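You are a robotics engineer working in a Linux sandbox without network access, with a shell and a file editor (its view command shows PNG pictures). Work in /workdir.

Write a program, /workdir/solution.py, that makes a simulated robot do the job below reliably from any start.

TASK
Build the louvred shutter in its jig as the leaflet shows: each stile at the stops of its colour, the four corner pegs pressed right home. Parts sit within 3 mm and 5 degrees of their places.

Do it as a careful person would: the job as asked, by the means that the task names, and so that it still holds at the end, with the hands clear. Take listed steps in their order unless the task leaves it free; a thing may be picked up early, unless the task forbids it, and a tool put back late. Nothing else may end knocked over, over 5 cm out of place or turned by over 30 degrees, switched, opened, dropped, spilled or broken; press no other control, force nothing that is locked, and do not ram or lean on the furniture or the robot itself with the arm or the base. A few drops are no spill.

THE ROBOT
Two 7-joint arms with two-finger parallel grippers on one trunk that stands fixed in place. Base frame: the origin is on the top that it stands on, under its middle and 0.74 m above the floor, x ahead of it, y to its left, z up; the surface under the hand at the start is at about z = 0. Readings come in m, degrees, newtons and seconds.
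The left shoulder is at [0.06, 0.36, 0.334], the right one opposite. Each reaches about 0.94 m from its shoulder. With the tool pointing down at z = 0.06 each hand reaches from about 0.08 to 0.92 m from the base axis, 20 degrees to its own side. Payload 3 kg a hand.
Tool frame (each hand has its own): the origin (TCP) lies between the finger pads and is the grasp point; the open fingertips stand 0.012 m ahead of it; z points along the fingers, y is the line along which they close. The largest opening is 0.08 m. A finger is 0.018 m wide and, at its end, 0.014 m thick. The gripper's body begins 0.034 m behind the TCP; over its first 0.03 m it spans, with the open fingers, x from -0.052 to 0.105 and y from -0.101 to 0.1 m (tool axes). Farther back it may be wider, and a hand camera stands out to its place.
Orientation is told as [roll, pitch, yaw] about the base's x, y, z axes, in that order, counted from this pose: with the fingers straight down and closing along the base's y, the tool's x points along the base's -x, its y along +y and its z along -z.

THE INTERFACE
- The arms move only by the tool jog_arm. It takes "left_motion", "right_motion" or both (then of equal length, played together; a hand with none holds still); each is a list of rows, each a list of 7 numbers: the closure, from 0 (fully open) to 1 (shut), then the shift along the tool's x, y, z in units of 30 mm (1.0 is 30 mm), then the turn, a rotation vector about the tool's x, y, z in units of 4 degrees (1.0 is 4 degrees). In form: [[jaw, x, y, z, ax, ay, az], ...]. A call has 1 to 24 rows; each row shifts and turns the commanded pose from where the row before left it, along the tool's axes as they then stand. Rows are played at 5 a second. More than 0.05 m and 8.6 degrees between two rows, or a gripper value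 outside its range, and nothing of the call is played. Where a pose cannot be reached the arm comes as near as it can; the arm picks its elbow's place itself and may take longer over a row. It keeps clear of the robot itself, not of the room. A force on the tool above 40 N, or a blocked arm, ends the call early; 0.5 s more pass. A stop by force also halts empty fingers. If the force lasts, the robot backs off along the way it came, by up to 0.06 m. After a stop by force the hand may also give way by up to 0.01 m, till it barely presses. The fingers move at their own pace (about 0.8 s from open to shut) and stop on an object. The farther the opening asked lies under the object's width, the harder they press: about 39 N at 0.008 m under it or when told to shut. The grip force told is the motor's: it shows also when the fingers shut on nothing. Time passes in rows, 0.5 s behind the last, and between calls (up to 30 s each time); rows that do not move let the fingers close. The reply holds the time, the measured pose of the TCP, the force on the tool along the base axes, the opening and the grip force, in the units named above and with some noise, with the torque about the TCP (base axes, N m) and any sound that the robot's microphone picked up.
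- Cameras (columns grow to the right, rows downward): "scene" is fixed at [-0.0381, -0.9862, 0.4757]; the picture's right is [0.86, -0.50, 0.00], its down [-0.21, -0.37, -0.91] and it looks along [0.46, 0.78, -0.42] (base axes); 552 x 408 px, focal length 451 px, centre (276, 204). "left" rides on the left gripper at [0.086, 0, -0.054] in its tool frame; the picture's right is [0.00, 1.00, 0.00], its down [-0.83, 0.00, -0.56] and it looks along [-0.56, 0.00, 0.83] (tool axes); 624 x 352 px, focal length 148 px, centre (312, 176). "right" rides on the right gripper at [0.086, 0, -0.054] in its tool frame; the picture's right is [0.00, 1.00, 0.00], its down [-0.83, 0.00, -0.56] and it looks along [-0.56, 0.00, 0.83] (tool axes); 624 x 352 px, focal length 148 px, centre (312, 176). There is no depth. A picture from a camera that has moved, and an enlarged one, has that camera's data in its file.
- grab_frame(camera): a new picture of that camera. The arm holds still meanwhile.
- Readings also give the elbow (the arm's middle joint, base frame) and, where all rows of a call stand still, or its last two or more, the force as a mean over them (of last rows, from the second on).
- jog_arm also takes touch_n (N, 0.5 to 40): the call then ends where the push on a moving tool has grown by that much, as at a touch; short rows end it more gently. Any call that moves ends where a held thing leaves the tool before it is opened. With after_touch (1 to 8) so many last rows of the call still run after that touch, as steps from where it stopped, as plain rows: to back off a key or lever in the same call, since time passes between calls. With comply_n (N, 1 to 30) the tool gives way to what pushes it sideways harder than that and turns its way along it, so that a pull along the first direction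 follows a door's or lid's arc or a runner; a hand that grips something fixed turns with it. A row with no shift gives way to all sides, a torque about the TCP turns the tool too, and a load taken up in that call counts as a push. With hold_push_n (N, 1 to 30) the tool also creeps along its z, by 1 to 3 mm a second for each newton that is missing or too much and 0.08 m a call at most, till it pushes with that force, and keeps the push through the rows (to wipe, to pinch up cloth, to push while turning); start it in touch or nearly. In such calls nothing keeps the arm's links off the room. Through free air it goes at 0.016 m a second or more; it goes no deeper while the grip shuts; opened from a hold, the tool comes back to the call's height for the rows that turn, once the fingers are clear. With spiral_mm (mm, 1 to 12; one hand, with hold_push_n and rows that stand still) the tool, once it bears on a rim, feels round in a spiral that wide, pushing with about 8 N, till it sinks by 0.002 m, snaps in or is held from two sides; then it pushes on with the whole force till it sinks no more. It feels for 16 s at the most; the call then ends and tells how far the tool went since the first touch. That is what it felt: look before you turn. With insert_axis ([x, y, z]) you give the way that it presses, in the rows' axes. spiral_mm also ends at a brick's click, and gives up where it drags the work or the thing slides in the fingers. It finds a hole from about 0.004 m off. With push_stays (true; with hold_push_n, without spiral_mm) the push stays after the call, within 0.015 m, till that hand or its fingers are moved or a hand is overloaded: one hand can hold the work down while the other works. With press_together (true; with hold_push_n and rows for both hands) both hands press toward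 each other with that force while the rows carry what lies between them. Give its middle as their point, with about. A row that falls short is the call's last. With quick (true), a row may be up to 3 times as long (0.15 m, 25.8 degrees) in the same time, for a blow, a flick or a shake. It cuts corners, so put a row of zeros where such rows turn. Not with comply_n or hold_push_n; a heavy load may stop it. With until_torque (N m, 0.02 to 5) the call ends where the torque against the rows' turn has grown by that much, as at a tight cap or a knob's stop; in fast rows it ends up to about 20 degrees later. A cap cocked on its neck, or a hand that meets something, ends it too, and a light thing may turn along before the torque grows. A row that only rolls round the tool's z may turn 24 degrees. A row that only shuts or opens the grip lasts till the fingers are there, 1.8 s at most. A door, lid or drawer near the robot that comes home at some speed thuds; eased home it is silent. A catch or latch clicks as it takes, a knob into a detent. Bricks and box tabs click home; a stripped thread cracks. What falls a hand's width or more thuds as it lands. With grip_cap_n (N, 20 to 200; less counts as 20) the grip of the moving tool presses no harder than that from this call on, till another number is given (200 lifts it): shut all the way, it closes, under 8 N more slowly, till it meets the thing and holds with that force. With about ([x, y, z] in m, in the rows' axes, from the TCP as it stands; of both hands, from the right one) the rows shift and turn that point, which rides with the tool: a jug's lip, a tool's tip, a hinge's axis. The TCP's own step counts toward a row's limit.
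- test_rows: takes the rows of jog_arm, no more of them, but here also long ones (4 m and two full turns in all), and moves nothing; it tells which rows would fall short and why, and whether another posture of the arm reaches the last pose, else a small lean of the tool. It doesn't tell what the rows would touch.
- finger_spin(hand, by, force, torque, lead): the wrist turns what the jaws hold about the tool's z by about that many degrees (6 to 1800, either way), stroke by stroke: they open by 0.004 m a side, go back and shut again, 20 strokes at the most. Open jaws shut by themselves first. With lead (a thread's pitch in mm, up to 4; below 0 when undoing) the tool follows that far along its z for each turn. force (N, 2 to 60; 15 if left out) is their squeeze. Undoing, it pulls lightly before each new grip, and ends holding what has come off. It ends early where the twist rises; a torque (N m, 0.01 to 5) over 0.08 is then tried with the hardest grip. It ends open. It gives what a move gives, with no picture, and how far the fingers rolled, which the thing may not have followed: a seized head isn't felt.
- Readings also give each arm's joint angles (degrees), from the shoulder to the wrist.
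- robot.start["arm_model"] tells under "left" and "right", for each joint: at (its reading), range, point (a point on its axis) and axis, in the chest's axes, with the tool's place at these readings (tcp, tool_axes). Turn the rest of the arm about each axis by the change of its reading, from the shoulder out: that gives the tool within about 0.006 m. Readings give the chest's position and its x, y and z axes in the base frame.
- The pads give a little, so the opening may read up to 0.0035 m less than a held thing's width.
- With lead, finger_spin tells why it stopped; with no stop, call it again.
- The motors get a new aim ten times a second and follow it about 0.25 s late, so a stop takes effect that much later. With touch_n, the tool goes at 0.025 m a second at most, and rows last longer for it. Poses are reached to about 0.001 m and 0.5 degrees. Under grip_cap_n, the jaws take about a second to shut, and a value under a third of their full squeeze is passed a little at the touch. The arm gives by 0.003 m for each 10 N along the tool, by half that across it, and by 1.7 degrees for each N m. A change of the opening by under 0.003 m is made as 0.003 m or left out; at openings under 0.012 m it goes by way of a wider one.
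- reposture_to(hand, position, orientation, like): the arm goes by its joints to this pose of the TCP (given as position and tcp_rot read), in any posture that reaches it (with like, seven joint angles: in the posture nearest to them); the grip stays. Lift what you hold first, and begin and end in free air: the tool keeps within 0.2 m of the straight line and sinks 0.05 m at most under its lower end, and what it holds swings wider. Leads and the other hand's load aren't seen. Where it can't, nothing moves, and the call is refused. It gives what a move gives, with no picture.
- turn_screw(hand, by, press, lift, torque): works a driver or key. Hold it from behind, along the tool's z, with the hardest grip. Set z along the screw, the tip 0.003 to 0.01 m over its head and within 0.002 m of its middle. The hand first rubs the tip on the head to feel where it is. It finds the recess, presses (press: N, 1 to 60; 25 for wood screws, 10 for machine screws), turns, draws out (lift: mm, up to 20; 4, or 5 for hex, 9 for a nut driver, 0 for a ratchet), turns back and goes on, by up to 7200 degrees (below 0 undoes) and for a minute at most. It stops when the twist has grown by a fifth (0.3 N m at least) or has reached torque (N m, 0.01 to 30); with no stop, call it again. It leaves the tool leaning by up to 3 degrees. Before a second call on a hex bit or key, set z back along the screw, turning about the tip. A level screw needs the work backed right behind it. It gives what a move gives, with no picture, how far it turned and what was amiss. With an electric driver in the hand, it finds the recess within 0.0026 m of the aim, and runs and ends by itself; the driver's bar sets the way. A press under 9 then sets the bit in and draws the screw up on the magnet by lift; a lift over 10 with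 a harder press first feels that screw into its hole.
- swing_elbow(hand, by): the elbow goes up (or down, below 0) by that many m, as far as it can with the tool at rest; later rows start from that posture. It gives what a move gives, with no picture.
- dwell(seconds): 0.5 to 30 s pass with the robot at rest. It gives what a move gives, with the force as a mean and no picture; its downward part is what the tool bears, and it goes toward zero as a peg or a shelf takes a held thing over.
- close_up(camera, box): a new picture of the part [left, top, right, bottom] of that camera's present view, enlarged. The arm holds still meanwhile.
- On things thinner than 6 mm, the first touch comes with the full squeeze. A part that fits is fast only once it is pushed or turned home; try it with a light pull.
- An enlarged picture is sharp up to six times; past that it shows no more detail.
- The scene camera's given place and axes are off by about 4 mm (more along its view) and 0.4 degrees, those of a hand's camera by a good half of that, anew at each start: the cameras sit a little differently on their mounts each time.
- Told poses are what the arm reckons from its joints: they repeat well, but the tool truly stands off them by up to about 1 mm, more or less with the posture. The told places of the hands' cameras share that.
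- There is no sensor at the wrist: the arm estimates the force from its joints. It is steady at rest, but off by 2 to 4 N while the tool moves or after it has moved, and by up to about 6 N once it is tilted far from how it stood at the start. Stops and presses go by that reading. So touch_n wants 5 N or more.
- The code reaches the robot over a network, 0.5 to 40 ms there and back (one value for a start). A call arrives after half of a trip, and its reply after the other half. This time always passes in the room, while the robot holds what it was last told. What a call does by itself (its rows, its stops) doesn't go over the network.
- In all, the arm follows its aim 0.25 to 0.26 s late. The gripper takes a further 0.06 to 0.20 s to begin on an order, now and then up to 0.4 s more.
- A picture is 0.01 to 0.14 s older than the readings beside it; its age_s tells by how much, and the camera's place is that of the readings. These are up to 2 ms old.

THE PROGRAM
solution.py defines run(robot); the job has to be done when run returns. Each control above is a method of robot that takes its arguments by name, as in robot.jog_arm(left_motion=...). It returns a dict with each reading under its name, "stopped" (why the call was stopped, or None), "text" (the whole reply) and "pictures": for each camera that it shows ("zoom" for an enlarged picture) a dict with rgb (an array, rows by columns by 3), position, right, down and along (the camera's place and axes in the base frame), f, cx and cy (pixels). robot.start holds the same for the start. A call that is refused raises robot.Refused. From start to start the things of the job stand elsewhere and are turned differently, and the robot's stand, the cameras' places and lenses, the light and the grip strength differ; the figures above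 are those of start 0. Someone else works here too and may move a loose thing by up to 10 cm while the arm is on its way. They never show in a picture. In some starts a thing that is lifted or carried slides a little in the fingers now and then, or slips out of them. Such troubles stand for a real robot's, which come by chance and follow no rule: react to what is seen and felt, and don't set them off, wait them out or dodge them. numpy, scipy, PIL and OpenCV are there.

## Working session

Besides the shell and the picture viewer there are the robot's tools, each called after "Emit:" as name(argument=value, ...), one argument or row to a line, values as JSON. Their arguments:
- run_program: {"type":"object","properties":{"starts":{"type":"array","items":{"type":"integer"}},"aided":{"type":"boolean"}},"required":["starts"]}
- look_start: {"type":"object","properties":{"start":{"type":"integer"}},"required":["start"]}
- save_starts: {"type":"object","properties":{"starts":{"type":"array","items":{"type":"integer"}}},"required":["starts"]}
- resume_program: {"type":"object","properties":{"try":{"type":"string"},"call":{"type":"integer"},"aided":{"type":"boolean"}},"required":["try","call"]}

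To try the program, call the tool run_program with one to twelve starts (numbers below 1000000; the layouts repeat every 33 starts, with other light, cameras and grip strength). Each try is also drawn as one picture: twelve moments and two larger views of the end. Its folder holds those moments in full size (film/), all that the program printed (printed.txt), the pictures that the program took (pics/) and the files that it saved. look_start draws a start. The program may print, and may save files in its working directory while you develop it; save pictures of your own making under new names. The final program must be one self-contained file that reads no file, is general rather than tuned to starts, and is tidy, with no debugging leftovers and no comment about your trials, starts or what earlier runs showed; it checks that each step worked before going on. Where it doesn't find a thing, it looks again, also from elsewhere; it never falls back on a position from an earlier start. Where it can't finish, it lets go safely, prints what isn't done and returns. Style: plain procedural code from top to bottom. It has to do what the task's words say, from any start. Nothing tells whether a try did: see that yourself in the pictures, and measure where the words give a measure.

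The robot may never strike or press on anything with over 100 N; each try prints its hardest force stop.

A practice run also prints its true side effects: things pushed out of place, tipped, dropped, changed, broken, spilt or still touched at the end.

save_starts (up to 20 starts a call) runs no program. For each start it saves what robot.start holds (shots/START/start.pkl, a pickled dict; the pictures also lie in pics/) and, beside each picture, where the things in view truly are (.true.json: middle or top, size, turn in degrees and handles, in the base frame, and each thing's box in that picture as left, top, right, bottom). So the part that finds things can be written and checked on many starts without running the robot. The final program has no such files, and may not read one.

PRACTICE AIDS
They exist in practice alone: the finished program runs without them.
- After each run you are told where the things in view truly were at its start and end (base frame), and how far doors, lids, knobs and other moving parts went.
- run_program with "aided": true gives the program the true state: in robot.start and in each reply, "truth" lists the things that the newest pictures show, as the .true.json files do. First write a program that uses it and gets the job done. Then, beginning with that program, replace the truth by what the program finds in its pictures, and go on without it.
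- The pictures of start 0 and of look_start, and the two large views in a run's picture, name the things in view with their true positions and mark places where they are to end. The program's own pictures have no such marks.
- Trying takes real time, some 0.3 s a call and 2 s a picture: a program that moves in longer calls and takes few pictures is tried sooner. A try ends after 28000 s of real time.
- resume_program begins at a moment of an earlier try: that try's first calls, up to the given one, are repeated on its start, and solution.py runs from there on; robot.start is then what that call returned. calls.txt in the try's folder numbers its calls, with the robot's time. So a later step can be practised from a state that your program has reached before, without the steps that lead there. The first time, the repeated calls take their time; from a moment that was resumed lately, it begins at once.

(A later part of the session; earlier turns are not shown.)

Emit:
run_program(
  starts=[82,83,84,85,86,87,88,89,90,91,92,93],
)

```text
start 82: the program ran to its end; ended at 987 s after 605 calls; force stops 1, the hardest at 51 N; side effects: none; picture: runs/042_start82/film.png
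truly, at the start (base frame, m): front shutter stile middle [0.37, 0.338, 0.018], turned -1.0 degrees; cover strip middle [0.336, 0.412, 0.005], turned -4.0 degrees; shutter rail middle [0.497, -0.073, 0.023], turned 2.0 degrees; back shutter stile middle [0.343, 0.275, 0.018], turned 2.0 degrees; cover strip middle [0.395, 0.528, 0.005], turned 167.0 degrees; shutter rail middle [0.503, -0.325, 0.023], turned -14.0 degrees; louvre slat middle [0.29, -0.213, 0.023], turned -90.0 degrees; louvre slat middle [0.29, -0.247, 0.023], turned -90.0 degrees; louvre slat middle [0.29, -0.281, 0.023], turned -90.0 degrees; louvre slat middle [0.29, -0.315, 0.023], turned -90.0 degrees; louvre slat middle [0.29, -0.349, 0.023], turned -90.0 degrees; louvre slat middle [0.29, -0.383, 0.023], turned -90.0 degrees; louvre slat middle [0.29, -0.417, 0.023], turned -90.0 degrees; corner peg middle [0.267, -0.485, 0.034], turned -90.0 degrees; corner peg middle [0.309, -0.485, 0.034], turned -90.0 degrees; corner peg middle [0.351, -0.485, 0.034], turned -90.0 degrees
truly, at the end (base frame, m): front shutter stile middle [0.238, 0.03, 0.03], turned -90.0 degrees; cover strip middle [0.432, 0.03, 0.052], turned -90.0 degrees; shutter rail middle [0.335, 0.18, 0.035], turned 90.0 degrees; back shutter stile middle [0.432, 0.03, 0.03], turned -90.0 degrees; cover strip middle [0.238, 0.03, 0.052], turned 90.0 degrees; shutter rail middle [0.335, -0.12, 0.035], turned -90.0 degrees; louvre slat middle [0.335, 0.132, 0.032], turned -90.0 degrees; louvre slat middle [0.336, 0.1, 0.032], turned -90.0 degrees; louvre slat middle [0.334, 0.068, 0.032], turned -90.0 degrees; louvre slat middle [0.335, 0.036, 0.032], turned -90.0 degrees; louvre slat middle [0.335, 0.004, 0.032], turned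 -90.0 degrees; louvre slat middle [0.335, -0.028, 0.032], turned -90.0 degrees; louvre slat middle [0.336, -0.06, 0.032], turned -90.0 degrees; corner peg middle [0.238, -0.12, 0.045], turned 0.0 degrees; corner peg middle [0.432, 0.18, 0.045], turned -3.0 degrees; corner peg middle [0.432, -0.119, 0.045], turned -30.0 degrees
The shutter is built.

start 83: the program ran to its end; ended at 1191 s after 682 calls; force stops 1, the hardest at 40 N; side effects: none; picture: runs/042_start83/film.png
truly, at the start (base frame, m): front shutter stile middle [0.349, 0.361, 0.018], turned -179.0 degrees; cover strip middle [0.315, 0.435, 0.005], turned 1.0 degrees; shutter rail middle [0.424, -0.287, 0.023], turned -3.0 degrees; back shutter stile middle [0.37, 0.268, 0.018], turned 1.0 degrees; cover strip middle [0.465, 0.574, 0.005], turned -19.0 degrees; shutter rail middle [0.617, -0.308, 0.023], turned 105.0 degrees; louvre slat middle [0.29, -0.213, 0.023], turned -90.0 degrees; louvre slat middle [0.29, -0.247, 0.023], turned -90.0 degrees; louvre slat middle [0.29, -0.281, 0.023], turned -90.0 degrees; louvre slat middle [0.29, -0.315, 0.023], turned -90.0 degrees; louvre slat middle [0.29, -0.349, 0.023], turned -90.0 degrees; louvre slat middle [0.29, -0.383, 0.023], turned -90.0 degrees; louvre slat middle [0.29, -0.417, 0.023], turned -90.0 degrees; corner peg middle [0.267, -0.485, 0.034], turned -90.0 degrees; corner peg middle [0.309, -0.485, 0.034], turned -90.0 degrees; corner peg middle [0.351, -0.485, 0.034], turned -90.0 degrees
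truly, at the end (base frame, m): front shutter stile middle [0.238, 0.03, 0.03], turned -90.0 degrees; cover strip middle [0.432, 0.03, 0.052], turned -90.0 degrees; shutter rail middle [0.335, 0.18, 0.035], turned 90.0 degrees; back shutter stile middle [0.432, 0.03, 0.03], turned -90.0 degrees; cover strip middle [0.238, 0.03, 0.052], turned -90.0 degrees; shutter rail middle [0.335, -0.12, 0.035], turned 90.0 degrees; louvre slat middle [0.335, 0.132, 0.032], turned -90.0 degrees; louvre slat middle [0.336, 0.1, 0.032], turned -90.0 degrees; louvre slat middle [0.336, 0.068, 0.032], turned -90.0 degrees; louvre slat middle [0.335, 0.036, 0.032], turned -90.0 degrees; louvre slat middle [0.335, 0.004, 0.032], turned -90.0 degrees; louvre slat middle [0.335, -0.028, 0.032], turned -90.0 degrees; louvre slat middle [0.336, -0.06, 0.032], turned -90.0 degrees; corner peg middle [0.238, -0.12, 0.045], turned 0.0 degrees; corner peg middle [0.432, 0.18, 0.045], turned -123.0 degrees; corner peg middle [0.433, -0.119, 0.045], turned -31.0 degrees
The shutter is built.

start 84: the program ran to its end; ended at 987 s after 596 calls; force stops 0; side effects: none; picture: runs/042_start84/film.png
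truly, at the start (base frame, m): front shutter stile middle [0.405, 0.335, 0.018], turned -1.0 degrees; cover strip middle [0.322, 0.428, 0.005], turned -5.0 degrees; shutter rail middle [0.427, -0.304, 0.023], turned 1.0 degrees; back shutter stile middle [0.345, 0.261, 0.018], turned -4.0 degrees; cover strip middle [0.402, 0.563, 0.005], turned 174.0 degrees; shutter rail middle [0.514, -0.305, 0.023], turned -1.0 degrees; louvre slat middle [0.29, -0.213, 0.023], turned -90.0 degrees; louvre slat middle [0.29, -0.247, 0.023], turned -90.0 degrees; louvre slat middle [0.29, -0.281, 0.023], turned -90.0 degrees; louvre slat middle [0.29, -0.315, 0.023], turned -90.0 degrees; louvre slat middle [0.29, -0.349, 0.023], turned -90.0 degrees; louvre slat middle [0.29, -0.383, 0.023], turned -90.0 degrees; louvre slat middle [0.29, -0.417, 0.023], turned -90.0 degrees; corner peg middle [0.267, -0.485, 0.034], turned -90.0 degrees; corner peg middle [0.309, -0.485, 0.034], turned -90.0 degrees; corner peg middle [0.351, -0.485, 0.034], turned -90.0 degrees
truly, at the end (base frame, m): front shutter stile middle [0.238, 0.03, 0.03], turned -90.0 degrees; cover strip middle [0.432, 0.03, 0.052], turned -90.0 degrees; shutter rail middle [0.335, 0.18, 0.035], turned 90.0 degrees; back shutter stile middle [0.432, 0.03, 0.03], turned -90.0 degrees; cover strip middle [0.238, 0.03, 0.052], turned 90.0 degrees; shutter rail middle [0.335, -0.12, 0.035], turned -90.0 degrees; louvre slat middle [0.335, 0.132, 0.032], turned -90.0 degrees; louvre slat middle [0.335, 0.1, 0.032], turned -90.0 degrees; louvre slat middle [0.335, 0.068, 0.032], turned -90.0 degrees; louvre slat middle [0.335, 0.036, 0.032], turned -90.0 degrees; louvre slat middle [0.335, 0.004, 0.032], turned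 -90.0 degrees; louvre slat middle [0.336, -0.028, 0.032], turned -90.0 degrees; louvre slat middle [0.335, -0.06, 0.032], turned -90.0 degrees; corner peg middle [0.237, -0.12, 0.045], turned 0.0 degrees; corner peg middle [0.432, 0.18, 0.045], turned -1.0 degrees; corner peg middle [0.432, -0.12, 0.045], turned -30.0 degrees
The shutter is built.

start 85: the program ran to its end; ended at 1386 s after 879 calls; force stops 0; side effects: none; picture: runs/042_start85/film.png
truly, at the start (base frame, m): front shutter stile middle [0.378, 0.339, 0.018], turned 1.0 degrees; cover strip middle [0.303, 0.425, 0.005], turned 1.0 degrees; shutter rail middle [0.433, -0.309, 0.023], turned -1.0 degrees; back shutter stile middle [0.282, 0.25, 0.018], turned -2.0 degrees; cover strip middle [0.441, 0.543, 0.005], turned 22.0 degrees; shutter rail middle [0.694, -0.347, 0.023], turned 160.0 degrees; louvre slat middle [0.29, -0.213, 0.023], turned -90.0 degrees; louvre slat middle [0.29, -0.247, 0.023], turned -90.0 degrees; louvre slat middle [0.29, -0.281, 0.023], turned -90.0 degrees; louvre slat middle [0.29, -0.315, 0.023], turned -90.0 degrees; louvre slat middle [0.29, -0.349, 0.023], turned -90.0 degrees; louvre slat middle [0.29, -0.383, 0.023], turned -90.0 degrees; louvre slat middle [0.29, -0.417, 0.023], turned -90.0 degrees; corner peg middle [0.267, -0.485, 0.034], turned -90.0 degrees; corner peg middle [0.309, -0.485, 0.034], turned -90.0 degrees; corner peg middle [0.351, -0.485, 0.034], turned -90.0 degrees
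truly, at the end (base frame, m): front shutter stile middle [0.238, 0.03, 0.03], turned -90.0 degrees; cover strip middle [0.432, 0.03, 0.052], turned -90.0 degrees; shutter rail middle [0.335, 0.18, 0.035], turned 90.0 degrees; back shutter stile middle [0.432, 0.03, 0.03], turned -90.0 degrees; cover strip middle [0.239, 0.03, 0.052], turned -90.0 degrees; shutter rail middle [0.335, -0.12, 0.035], turned 90.0 degrees; louvre slat middle [0.335, 0.132, 0.032], turned -90.0 degrees; louvre slat middle [0.336, 0.1, 0.032], turned -90.0 degrees; louvre slat middle [0.336, 0.068, 0.032], turned -90.0 degrees; louvre slat middle [0.335, 0.036, 0.032], turned -90.0 degrees; louvre slat middle [0.335, 0.004, 0.032], turned -90.0 degrees; louvre slat middle [0.335, -0.028, 0.032], turned -90.0 degrees; louvre slat middle [0.335, -0.06, 0.032], turned -90.0 degrees; corner peg middle [0.238, -0.12, 0.044], turned 0.0 degrees; corner peg middle [0.432, 0.18, 0.045], turned 2.0 degrees; corner peg middle [0.432, -0.12, 0.045], turned -31.0 degrees
The shutter is built.

start 86: the program ran to its end; ended at 1320 s after 715 calls; force stops 0; side effects: none; picture: runs/042_start86/film.png
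truly, at the start (base frame, m): front shutter stile middle [0.378, 0.337, 0.018], turned -1.0 degrees; cover strip middle [0.364, 0.416, 0.005], turned 0.0 degrees; shutter rail middle [0.431, -0.316, 0.023], turned 5.0 degrees; back shutter stile middle [0.37, 0.275, 0.018], turned 0.0 degrees; cover strip middle [0.315, 0.495, 0.005], turned 8.0 degrees; shutter rail middle [0.577, -0.353, 0.023], turned 40.0 degrees; louvre slat middle [0.29, -0.213, 0.023], turned -90.0 degrees; louvre slat middle [0.29, -0.247, 0.023], turned -90.0 degrees; louvre slat middle [0.29, -0.281, 0.023], turned -90.0 degrees; louvre slat middle [0.29, -0.315, 0.023], turned -90.0 degrees; louvre slat middle [0.29, -0.349, 0.023], turned -90.0 degrees; louvre slat middle [0.29, -0.383, 0.023], turned -90.0 degrees; louvre slat middle [0.29, -0.417, 0.023], turned -90.0 degrees; corner peg middle [0.267, -0.485, 0.034], turned -90.0 degrees; corner peg middle [0.309, -0.485, 0.034], turned -90.0 degrees; corner peg middle [0.351, -0.485, 0.034], turned -90.0 degrees
truly, at the end (base frame, m): front shutter stile middle [0.238, 0.03, 0.03], turned -90.0 degrees; cover strip middle [0.432, 0.03, 0.052], turned -90.0 degrees; shutter rail middle [0.335, 0.18, 0.035], turned 90.0 degrees; back shutter stile middle [0.432, 0.03, 0.03], turned -90.0 degrees; cover strip middle [0.238, 0.03, 0.052], turned -90.0 degrees; shutter rail middle [0.335, -0.12, 0.035], turned 90.0 degrees; louvre slat middle [0.335, 0.132, 0.032], turned -90.0 degrees; louvre slat middle [0.335, 0.1, 0.032], turned -90.0 degrees; louvre slat middle [0.335, 0.068, 0.032], turned -90.0 degrees; louvre slat middle [0.335, 0.036, 0.032], turned -90.0 degrees; louvre slat middle [0.336, 0.004, 0.032], turned -90.0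 degrees; louvre slat middle [0.336, -0.028, 0.032], turned -90.0 degrees; louvre slat middle [0.335, -0.06, 0.032], turned -90.0 degrees; corner peg middle [0.238, -0.12, 0.045], turned -1.0 degrees; corner peg middle [0.432, 0.18, 0.045], turned 31.0 degrees; corner peg middle [0.432, -0.12, 0.045], turned -30.0 degrees
The shutter is built.

start 87: the program ran to its end; ended at 1002 s after 598 calls; force stops 0; side effects: none; picture: runs/042_start87/film.png
truly, at the start (base frame, m): front shutter stile middle [0.39, 0.341, 0.018], turned 2.0 degrees; cover strip middle [0.408, 0.405, 0.005], turned -1.0 degrees; shutter rail middle [0.438, -0.285, 0.023], turned -5.0 degrees; back shutter stile middle [0.371, 0.25, 0.018], turned 2.0 degrees; cover strip middle [0.394, 0.524, 0.005], turned -14.0 degrees; shutter rail middle [0.627, -0.31, 0.023], turned 179.0 degrees; louvre slat middle [0.29, -0.213, 0.023], turned -90.0 degrees; louvre slat middle [0.29, -0.247, 0.023], turned -90.0 degrees; louvre slat middle [0.29, -0.281, 0.023], turned -90.0 degrees; louvre slat middle [0.29, -0.315, 0.023], turned -90.0 degrees; louvre slat middle [0.29, -0.349, 0.023], turned -90.0 degrees; louvre slat middle [0.29, -0.383, 0.023], turned -90.0 degrees; louvre slat middle [0.29, -0.417, 0.023], turned -90.0 degrees; corner peg middle [0.267, -0.485, 0.034], turned -90.0 degrees; corner peg middle [0.309, -0.485, 0.034], turned -90.0 degrees; corner peg middle [0.351, -0.485, 0.034], turned -90.0 degrees
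truly, at the end (base frame, m): front shutter stile middle [0.238, 0.03, 0.03], turned -90.0 degrees; cover strip middle [0.432, 0.03, 0.052], turned -90.0 degrees; shutter rail middle [0.335, 0.18, 0.035], turned 90.0 degrees; back shutter stile middle [0.432, 0.03, 0.03], turned -90.0 degrees; cover strip middle [0.239, 0.03, 0.052], turned -90.0 degrees; shutter rail middle [0.335, -0.12, 0.035], turned 90.0 degrees; louvre slat middle [0.335, 0.132, 0.032], turned -90.0 degrees; louvre slat middle [0.335, 0.1, 0.032], turned -90.0 degrees; louvre slat middle [0.335, 0.068, 0.032], turned -90.0 degrees; louvre slat middle [0.335, 0.036, 0.032], turned -90.0 degrees; louvre slat middle [0.335, 0.004, 0.032], turned -90.0 degrees; louvre slat middle [0.335, -0.028, 0.032], turned -90.0 degrees; louvre slat middle [0.335, -0.06, 0.032], turned -90.0 degrees; corner peg middle [0.238, -0.12, 0.045], turned 1.0 degrees; corner peg middle [0.432, 0.18, 0.045], turned 1.0 degrees; corner peg middle [0.432, -0.119, 0.045], turned -29.0 degrees
The shutter is built.

start 88: the program ran to its end; ended at 1082 s after 619 calls; force stops 0; side effects: none; picture: runs/042_start88/film.png
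truly, at the start (base frame, m): front shutter stile middle [0.308, 0.335, 0.018], turned 1.0 degrees; cover strip middle [0.421, 0.413, 0.005], turned -8.0 degrees; shutter rail middle [0.39, -0.58, 0.023], turned 75.0 degrees; back shutter stile middle [0.333, 0.265, 0.018], turned -2.0 degrees; cover strip middle [0.252, 0.571, 0.005], turned -22.0 degrees; shutter rail middle [0.565, -0.361, 0.023], turned -127.0 degrees; louvre slat middle [0.29, -0.213, 0.023], turned -90.0 degrees; louvre slat middle [0.29, -0.247, 0.023], turned -90.0 degrees; louvre slat middle [0.29, -0.281, 0.023], turned -90.0 degrees; louvre slat middle [0.29, -0.315, 0.023], turned -90.0 degrees; louvre slat middle [0.29, -0.349, 0.023], turned -90.0 degrees; louvre slat middle [0.29, -0.383, 0.023], turned -90.0 degrees; louvre slat middle [0.29, -0.417, 0.023], turned -90.0 degrees; corner peg middle [0.351, -0.485, 0.034], turned -90.0 degrees; corner peg middle [0.393, -0.485, 0.034], turned -90.0 degrees; shutter leaflet middle [0.656, 0.014, 0.133], turned -90.0 degrees
truly, at the end (base frame, m): front shutter stile middle [0.238, 0.03, 0.03], turned -90.0 degrees; cover strip middle [0.432, 0.03, 0.052], turned -90.0 degrees; shutter rail middle [0.335, -0.12, 0.035], turned 90.0 degrees; back shutter stile middle [0.432, 0.03, 0.03], turned -90.0 degrees; cover strip middle [0.239, 0.03, 0.052], turned -90.0 degrees; shutter rail middle [0.335, 0.18, 0.035], turned 90.0 degrees; louvre slat middle [0.336, 0.132, 0.032], turned -90.0 degrees; louvre slat middle [0.334, 0.1, 0.032], turned -90.0 degrees; louvre slat middle [0.335, 0.068, 0.032], turned -90.0 degrees; louvre slat middle [0.334, 0.036, 0.032], turned -90.0 degrees; louvre slat middle [0.335, 0.004, 0.032], turned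 -90.0 degrees; louvre slat middle [0.335, -0.028, 0.032], turned -90.0 degrees; louvre slat middle [0.335, -0.06, 0.032], turned -90.0 degrees; corner peg middle [0.238, -0.12, 0.045], turned -1.0 degrees; corner peg middle [0.432, 0.18, 0.045], turned 33.0 degrees; corner peg middle [0.432, -0.12, 0.045], turned -30.0 degrees
The shutter is built.

start 89: the program ran to its end; ended at 1023 s after 611 calls; force stops 2, the hardest at 47 N; side effects: none; picture: runs/042_start89/film.png
truly, at the start (base frame, m): front shutter stile middle [0.37, 0.342, 0.018], turned -4.0 degrees; cover strip middle [0.365, 0.434, 0.005], turned 0.0 degrees; shutter rail middle [0.419, -0.282, 0.023], turned -1.0 degrees; back shutter stile middle [0.284, 0.255, 0.018], turned -179.0 degrees; cover strip middle [0.336, 0.533, 0.005], turned -170.0 degrees; shutter rail middle [0.365, -0.557, 0.023], turned -101.0 degrees; louvre slat middle [0.29, -0.213, 0.023], turned -90.0 degrees; louvre slat middle [0.29, -0.247, 0.023], turned -90.0 degrees; louvre slat middle [0.29, -0.281, 0.023], turned -90.0 degrees; louvre slat middle [0.29, -0.315, 0.023], turned -90.0 degrees; louvre slat middle [0.29, -0.349, 0.023], turned -90.0 degrees; louvre slat middle [0.29, -0.383, 0.023], turned -90.0 degrees; louvre slat middle [0.29, -0.417, 0.023], turned -90.0 degrees; corner peg middle [0.267, -0.485, 0.034], turned -90.0 degrees; corner peg middle [0.309, -0.485, 0.034], turned -90.0 degrees; corner peg middle [0.351, -0.485, 0.034], turned -90.0 degrees
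truly, at the end (base frame, m): front shutter stile middle [0.238, 0.03, 0.03], turned -90.0 degrees; cover strip middle [0.432, 0.03, 0.052], turned -90.0 degrees; shutter rail middle [0.335, 0.18, 0.035], turned 90.0 degrees; back shutter stile middle [0.432, 0.03, 0.03], turned -90.0 degrees; cover strip middle [0.238, 0.03, 0.052], turned 90.0 degrees; shutter rail middle [0.335, -0.12, 0.035], turned -90.0 degrees; louvre slat middle [0.335, 0.132, 0.032], turned -90.0 degrees; louvre slat middle [0.335, 0.1, 0.032], turned -90.0 degrees; louvre slat middle [0.335, 0.068, 0.032], turned -90.0 degrees; louvre slat middle [0.334, 0.036, 0.032], turned -90.0 degrees; louvre slat middle [0.335, 0.004, 0.032], turned -90.0 degrees; louvre slat middle [0.335, -0.028, 0.032], turned -90.0 degrees; louvre slat middle [0.335, -0.06, 0.032], turned -90.0 degrees; corner peg middle [0.238, -0.12, 0.045], turned -1.0 degrees; corner peg middle [0.432, 0.18, 0.045], turned 0.0 degrees; corner peg middle [0.433, -0.119, 0.045], turned -30.0 degrees
The shutter is built.

start 90: the program ran to its end; ended at 1060 s after 637 calls; force stops 0; side effects: none; picture: runs/042_start90/film.png
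truly, at the start (base frame, m): front shutter stile middle [0.337, 0.349, 0.018], turned 0.0 degrees; cover strip middle [0.384, 0.425, 0.005], turned 0.0 degrees; shutter rail middle [0.638, -0.354, 0.023], turned 161.0 degrees; back shutter stile middle [0.302, 0.258, 0.018], turned 7.0 degrees; cover strip middle [0.303, 0.512, 0.005], turned 0.0 degrees; shutter rail middle [0.511, -0.433, 0.023], turned -10.0 degrees; louvre slat middle [0.29, -0.213, 0.023], turned -90.0 degrees; louvre slat middle [0.29, -0.247, 0.023], turned -90.0 degrees; louvre slat middle [0.29, -0.281, 0.023], turned -90.0 degrees; louvre slat middle [0.29, -0.315, 0.023], turned -90.0 degrees; louvre slat middle [0.29, -0.349, 0.023], turned -90.0 degrees; louvre slat middle [0.29, -0.383, 0.023], turned -90.0 degrees; louvre slat middle [0.29, -0.417, 0.023], turned -90.0 degrees; corner peg middle [0.267, -0.485, 0.034], turned -90.0 degrees; corner peg middle [0.309, -0.485, 0.034], turned -90.0 degrees; corner peg middle [0.351, -0.485, 0.034], turned -90.0 degrees
truly, at the end (base frame, m): front shutter stile middle [0.238, 0.03, 0.03], turned -90.0 degrees; cover strip middle [0.432, 0.03, 0.052], turned -90.0 degrees; shutter rail middle [0.335, -0.12, 0.035], turned 90.0 degrees; back shutter stile middle [0.432, 0.03, 0.03], turned -90.0 degrees; cover strip middle [0.239, 0.03, 0.052], turned -90.0 degrees; shutter rail middle [0.335, 0.18, 0.035], turned 90.0 degrees; louvre slat middle [0.334, 0.132, 0.032], turned -90.0 degrees; louvre slat middle [0.335, 0.1, 0.032], turned -90.0 degrees; louvre slat middle [0.335, 0.068, 0.032], turned -90.0 degrees; louvre slat middle [0.335, 0.036, 0.032], turned -90.0 degrees; louvre slat middle [0.335, 0.004, 0.032], turned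 -90.0 degrees; louvre slat middle [0.336, -0.028, 0.032], turned -90.0 degrees; louvre slat middle [0.335, -0.06, 0.032], turned -90.0 degrees; corner peg middle [0.239, -0.119, 0.045], turned 24.0 degrees; corner peg middle [0.433, 0.18, 0.045], turned -1.0 degrees; corner peg middle [0.432, -0.12, 0.045], turned -30.0 degrees
The shutter is built.

start 91: the program ran to its end; ended at 1575 s after 835 calls; force stops 0; side effects: none; picture: runs/042_start91/film.png
truly, at the start (base frame, m): front shutter stile middle [0.38, 0.351, 0.018], turned 1.0 degrees; cover strip middle [0.295, 0.432, 0.005], turned -4.0 degrees; shutter rail middle [0.427, -0.293, 0.023], turned 6.0 degrees; back shutter stile middle [0.271, 0.269, 0.018], turned -5.0 degrees; cover strip middle [0.239, 0.522, 0.005], turned 172.0 degrees; shutter rail middle [0.642, -0.282, 0.023], turned 48.0 degrees; louvre slat middle [0.29, -0.213, 0.023], turned -90.0 degrees; louvre slat middle [0.29, -0.247, 0.023], turned -90.0 degrees; louvre slat middle [0.29, -0.281, 0.023], turned -90.0 degrees; louvre slat middle [0.29, -0.315, 0.023], turned -90.0 degrees; louvre slat middle [0.29, -0.349, 0.023], turned -90.0 degrees; louvre slat middle [0.29, -0.383, 0.023], turned -90.0 degrees; louvre slat middle [0.29, -0.417, 0.023], turned -90.0 degrees; corner peg middle [0.267, -0.485, 0.034], turned -90.0 degrees; corner peg middle [0.309, -0.485, 0.034], turned -90.0 degrees; corner peg middle [0.351, -0.485, 0.034], turned -90.0 degrees
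truly, at the end (base frame, m): front shutter stile middle [0.238, 0.03, 0.03], turned -90.0 degrees; cover strip middle [0.432, 0.03, 0.052], turned -90.0 degrees; shutter rail middle [0.335, 0.18, 0.035], turned 90.0 degrees; back shutter stile middle [0.432, 0.03, 0.03], turned -90.0 degrees; cover strip middle [0.238, 0.03, 0.052], turned 90.0 degrees; shutter rail middle [0.335, -0.12, 0.035], turned 90.0 degrees; louvre slat middle [0.334, 0.132, 0.032], turned -90.0 degrees; louvre slat middle [0.335, 0.1, 0.032], turned -90.0 degrees; louvre slat middle [0.335, 0.068, 0.032], turned -90.0 degrees; louvre slat middle [0.335, 0.036, 0.032], turned -90.0 degrees; louvre slat middle [0.335, 0.004, 0.032], turned -90.0 degrees; louvre slat middle [0.335, -0.028, 0.032], turned -90.0 degrees; louvre slat middle [0.335, -0.06, 0.032], turned -90.0 degrees; corner peg middle [0.238, -0.12, 0.045], turned 1.0 degrees; corner peg middle [0.432, 0.18, 0.045], turned -2.0 degrees; corner peg middle [0.432, -0.12, 0.044], turned -29.0 degrees
The shutter is built.

start 92: the program ran to its end; ended at 997 s after 610 calls; force stops 0; side effects: none; picture: runs/042_start92/film.png
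truly, at the start (base frame, m): front shutter stile middle [0.305, 0.346, 0.018], turned 5.0 degrees; cover strip middle [0.382, 0.424, 0.005], turned -1.0 degrees; shutter rail middle [0.425, -0.288, 0.023], turned 4.0 degrees; back shutter stile middle [0.34, 0.261, 0.018], turned 1.0 degrees; cover strip middle [0.295, 0.506, 0.005], turned -9.0 degrees; shutter rail middle [0.585, -0.398, 0.023], turned 118.0 degrees; louvre slat middle [0.29, -0.213, 0.023], turned -90.0 degrees; louvre slat middle [0.29, -0.247, 0.023], turned -90.0 degrees; louvre slat middle [0.29, -0.281, 0.023], turned -90.0 degrees; louvre slat middle [0.29, -0.315, 0.023], turned -90.0 degrees; louvre slat middle [0.29, -0.349, 0.023], turned -90.0 degrees; louvre slat middle [0.29, -0.383, 0.023], turned -90.0 degrees; louvre slat middle [0.29, -0.417, 0.023], turned -90.0 degrees; corner peg middle [0.351, -0.485, 0.034], turned -90.0 degrees; corner peg middle [0.393, -0.485, 0.034], turned -90.0 degrees; shutter leaflet middle [0.591, -0.061, 0.133], turned -86.0 degrees
truly, at the end (base frame, m): front shutter stile middle [0.238, 0.03, 0.03], turned -90.0 degrees; cover strip middle [0.432, 0.03, 0.052], turned -90.0 degrees; shutter rail middle [0.335, 0.18, 0.035], turned 90.0 degrees; back shutter stile middle [0.432, 0.03, 0.03], turned -90.0 degrees; cover strip middle [0.238, 0.03, 0.052], turned -90.0 degrees; shutter rail middle [0.335, -0.12, 0.035], turned 90.0 degrees; louvre slat middle [0.335, 0.132, 0.032], turned -90.0 degrees; louvre slat middle [0.335, 0.1, 0.032], turned -90.0 degrees; louvre slat middle [0.334, 0.068, 0.032], turned -90.0 degrees; louvre slat middle [0.336, 0.036, 0.032], turned -90.0 degrees; louvre slat middle [0.335, 0.004, 0.032], turned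 -90.0 degrees; louvre slat middle [0.336, -0.028, 0.032], turned -90.0 degrees; louvre slat middle [0.336, -0.06, 0.032], turned -90.0 degrees; corner peg middle [0.238, -0.119, 0.045], turned 0.0 degrees; corner peg middle [0.432, 0.18, 0.045], turned -1.0 degrees; corner peg middle [0.432, -0.12, 0.045], turned -32.0 degrees
The shutter is built.

start 93: the program ran to its end; ended at 1589 s after 903 calls; force stops 1, the hardest at 46 N; side effects: none; picture: runs/042_start93/film.png
truly, at the start (base frame, m): front shutter stile middle [0.461, 0.348, 0.018], turned 4.0 degrees; cover strip middle [0.403, 0.416, 0.005], turned 0.0 degrees; shutter rail middle [0.425, -0.285, 0.023], turned -6.0 degrees; back shutter stile middle [0.358, 0.253, 0.018], turned -1.0 degrees; cover strip middle [0.409, 0.551, 0.005], turned -156.0 degrees; shutter rail middle [0.537, -0.298, 0.023], turned -5.0 degrees; louvre slat middle [0.29, -0.213, 0.023], turned -90.0 degrees; louvre slat middle [0.29, -0.247, 0.023], turned -90.0 degrees; louvre slat middle [0.29, -0.281, 0.023], turned -90.0 degrees; louvre slat middle [0.29, -0.315, 0.023], turned -90.0 degrees; louvre slat middle [0.29, -0.349, 0.023], turned -90.0 degrees; louvre slat middle [0.29, -0.383, 0.023], turned -90.0 degrees; louvre slat middle [0.29, -0.417, 0.023], turned -90.0 degrees; corner peg middle [0.267, -0.485, 0.034], turned -90.0 degrees; corner peg middle [0.309, -0.485, 0.034], turned -90.0 degrees; corner peg middle [0.351, -0.485, 0.034], turned -90.0 degrees
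truly, at the end (base frame, m): front shutter stile middle [0.238, 0.03, 0.03], turned -90.0 degrees; cover strip middle [0.432, 0.03, 0.052], turned -90.0 degrees; shutter rail middle [0.335, 0.18, 0.035], turned 90.0 degrees; back shutter stile middle [0.432, 0.03, 0.03], turned -90.0 degrees; cover strip middle [0.238, 0.03, 0.052], turned 90.0 degrees; shutter rail middle [0.335, -0.12, 0.035], turned -90.0 degrees; louvre slat middle [0.335, 0.132, 0.032], turned -90.0 degrees; louvre slat middle [0.335, 0.1, 0.032], turned -90.0 degrees; louvre slat middle [0.335, 0.068, 0.032], turned -90.0 degrees; louvre slat middle [0.335, 0.036, 0.032], turned -90.0 degrees; louvre slat middle [0.335, 0.004, 0.032], turned -90.0 degrees; louvre slat middle [0.335, -0.028, 0.032], turned -90.0 degrees; louvre slat middle [0.335, -0.06, 0.032], turned -90.0 degrees; corner peg middle [0.432, -0.12, 0.045], turned -30.0 degrees; corner peg middle [0.432, 0.18, 0.045], turned 3.0 degrees; corner peg middle [0.238, -0.12, 0.045], turned 119.0 degrees
The shutter is built.
```

```bash
cd /workdir; python3 dev/sum2.py 042; for d in runs/042*; do echo -n "$(grep -c 'heard: snap' $d/out.txt) "; done; echo; grep -h "TEXT" runs/042*/out.txt | sed 's/.*TEXT//' | sort | uniq -c | sort -rn | head
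```

```text
== runs/042_start82
  [2]@177 p c@206 OK
  [12]@454 p c@474 OK
  [15]@551 p 40N@577 OK
== runs/042_start83
  [1]@131 p c@153 c@162 OK
  [2]@168 p DROP@179 placeX@179 f36(398 -278 0 0 -0 -90|0.87) f37(398 -277 0 0 -0 -90|0.87) p OK
  [3]@228 pickX@231 p OK
  [4]@268 p c@288 OK
  [10]@435 p c@455 OK
  [12]@495 p c@515 OK
  [13]@520 p DROP@531 placeX@531 f121(382 -382 4 149 -90 110|0.92) f122(382 -381 4 -126 -90 24|0.93) p p c@578 OK
  [15]@623 p 40N@651 OK
== runs/042_start84
  [1]@137 p c@166 OK
  [2]@172 p c@202 OK
  [12]@441 p c@461 OK
== runs/042_start85
  [0]@103 p c@128 c@129 c@135 OK
  [3]@216 p c@234 c@235 c@241 c@247 c@253 c@259 c@260 c@266 c@272 c@278 c@284 c@285 @291the right wrist leant on something, up to 4 N c@291 c@297 c@303 c@304 @310the right wrist leant on something, up to 7 N c@310 c@316 c@322 c@323 @329the right wrist leant on something, up to 6 N c@329 c@335 placeX@336 c@342 f70(432 -309 0 -0 -0 89|0.92) f71(432 -309 -0 -0 -0 89|0.88) p c@376 c@377 c@383 c@389 c@395 c@401 c@402 c@408 c@414 c@420 c@426 c@427 c@433 c@439 c@445 c@464 OK
  [11]@653 p c@674 c@680 c@686 c@692 c@698 c@704 OK
  [12]@715 p c@734 OK
  [14]@778 p c@797 OK
  [15]@818 p c@836 OK
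== runs/042_start86
  [0]@114 p DROP@126 placeX@126 f47(373 282 -0 0 -0 -5|0.91) f48(373 282 -0 -0 -0 -5|0.95) DROP@150 pickX@150 f50(376 288 -0 0 -0 -5|0.88) f51(376 288 -0 0 -0 -5|0.95) choose_gripX@164 f52(376 288 -0 0 -0 -5|0.91) f53(376 288 -0 0 -0 -5|0.95) choose_gripX@194 c@207 f54(579 421 8 -0 3 -0|0.94) f55(579 421 8 -0 3 -0|0.94) p OK
  [16]@688 p c@703 OK
== runs/042_start87
  [11]@405 pickX@414 p OK
  [12]@444 p c@464 OK
== runs/042_start88
  [1]@126 p DROP@137 placeX@137 f28(337 191 28 10 -9 -50|0.94) f29(337 192 28 10 -9 -50|0.94) p OK
  [11]@438 p c@454 OK
  [12]@465 p c@486 OK
  [16]@589 p c@606 OK
== runs/042_start89
  [3]@206 pickX@210 p OK
  [12]@459 p c@479 OK
  [13]@490 p c@508 OK
  [14]@522 p c@541 OK
  [15]@555 p 40N@581 OK
  [16]@582 p c@599 40N@609 OK
== runs/042_start90
  [1]@132 p c@160 OK
  [2]@166 pickX@170 p c@203 OK
  [4]@249 p c@270 OK
  [8]@353 DROP@362 pickX@362 f83(290 -349 7 1 0 180|0.96) f84(290 -349 9 -0 -0 180|0.82) p OK
  [14]@544 p c@563 OK
  [16]@607 p c@624 OK
== runs/042_start91
  [0]@97 p DROP@107 placeX@107 f30(358 223 30 86 -3 -37|0.46) f31(358 223 30 86 -3 -37|0.31) f32(|0.00) f32(|0.00) f32(445 81 114 -177 -31 -65|0.34) f33(445 81 114 -178 -32 -65|0.21) f34(|0.00) f34(|0.00) f34(|0.00) f34(368 196 50 -177 3 143|0.34) f35(367 195 50 -177 3 143|0.30) f36(389 213 64 83 -3 -38|0.36) f37(370 188 68 84 2 142|0.22) f38(|0.00) f38(|0.00) f38(365 218 30 86 -3 -37|0.87) f39(365 218 30 87 -3 -37|0.87) p p OK
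  [1]@349 p c@373 OK
  [6]@500 DROP@510 pickX@510 f69(289 -280 10 0 0 0|0.97) f70(289 -281 8 0 0 0|0.73) p OK
  [11]@651 p c@672 OK
  [12]@683 p c@700 OK
  [15]@775 p c@793 OK
== runs/042_start92
  [1]@150 p c@176 OK
== runs/042_start93
  [9]@377 p DROP@388 placeX@388 f87(322 -348 24 90 0 172|0.92) f88(322 -347 24 90 0 172|0.80) p p OK
  [13]@517 p DROP@531 placeX@531 f122(519 -5 3 -169 -89 88|1.00) f123(519 -5 4 106 -89 173|0.93) choose_gripX@546 p OK
  [14]@578 choose_gripX@578 p OK
  [15]@609 choose_gripX@609 p 40N@639 OK
  [16]@640 choose_gripX@640 f133(478 391 8 168 -85 101|0.89) f134(480 391 4 -162 -90 72|0.85) p DROP@679 f136(470 225 5 177 -88 26|0.81) f137(470 225 4 -105 -89 -51|0.91) p p c@728 c@734 c@740 c@746 c@754 c@760 c@766 c@772 c@780 c@786 c@792 c@798 c@806 c@812 c@818 c@824 c@830 c@836 c@842 c@848 placeX@849 c@854 f197(399 -491 65 -180 -11 136|0.60) f198(391 -484 3 -3 -10 154|0.47) p OK
4 4 4 4 4 4 4 4 4 4 4 4 
     48  heard: snap
      1  the right wrist leant on something, up to 7 N
      1  the right wrist leant on something, up to 6 N
      1  the right wrist leant on something, up to 4 N
```

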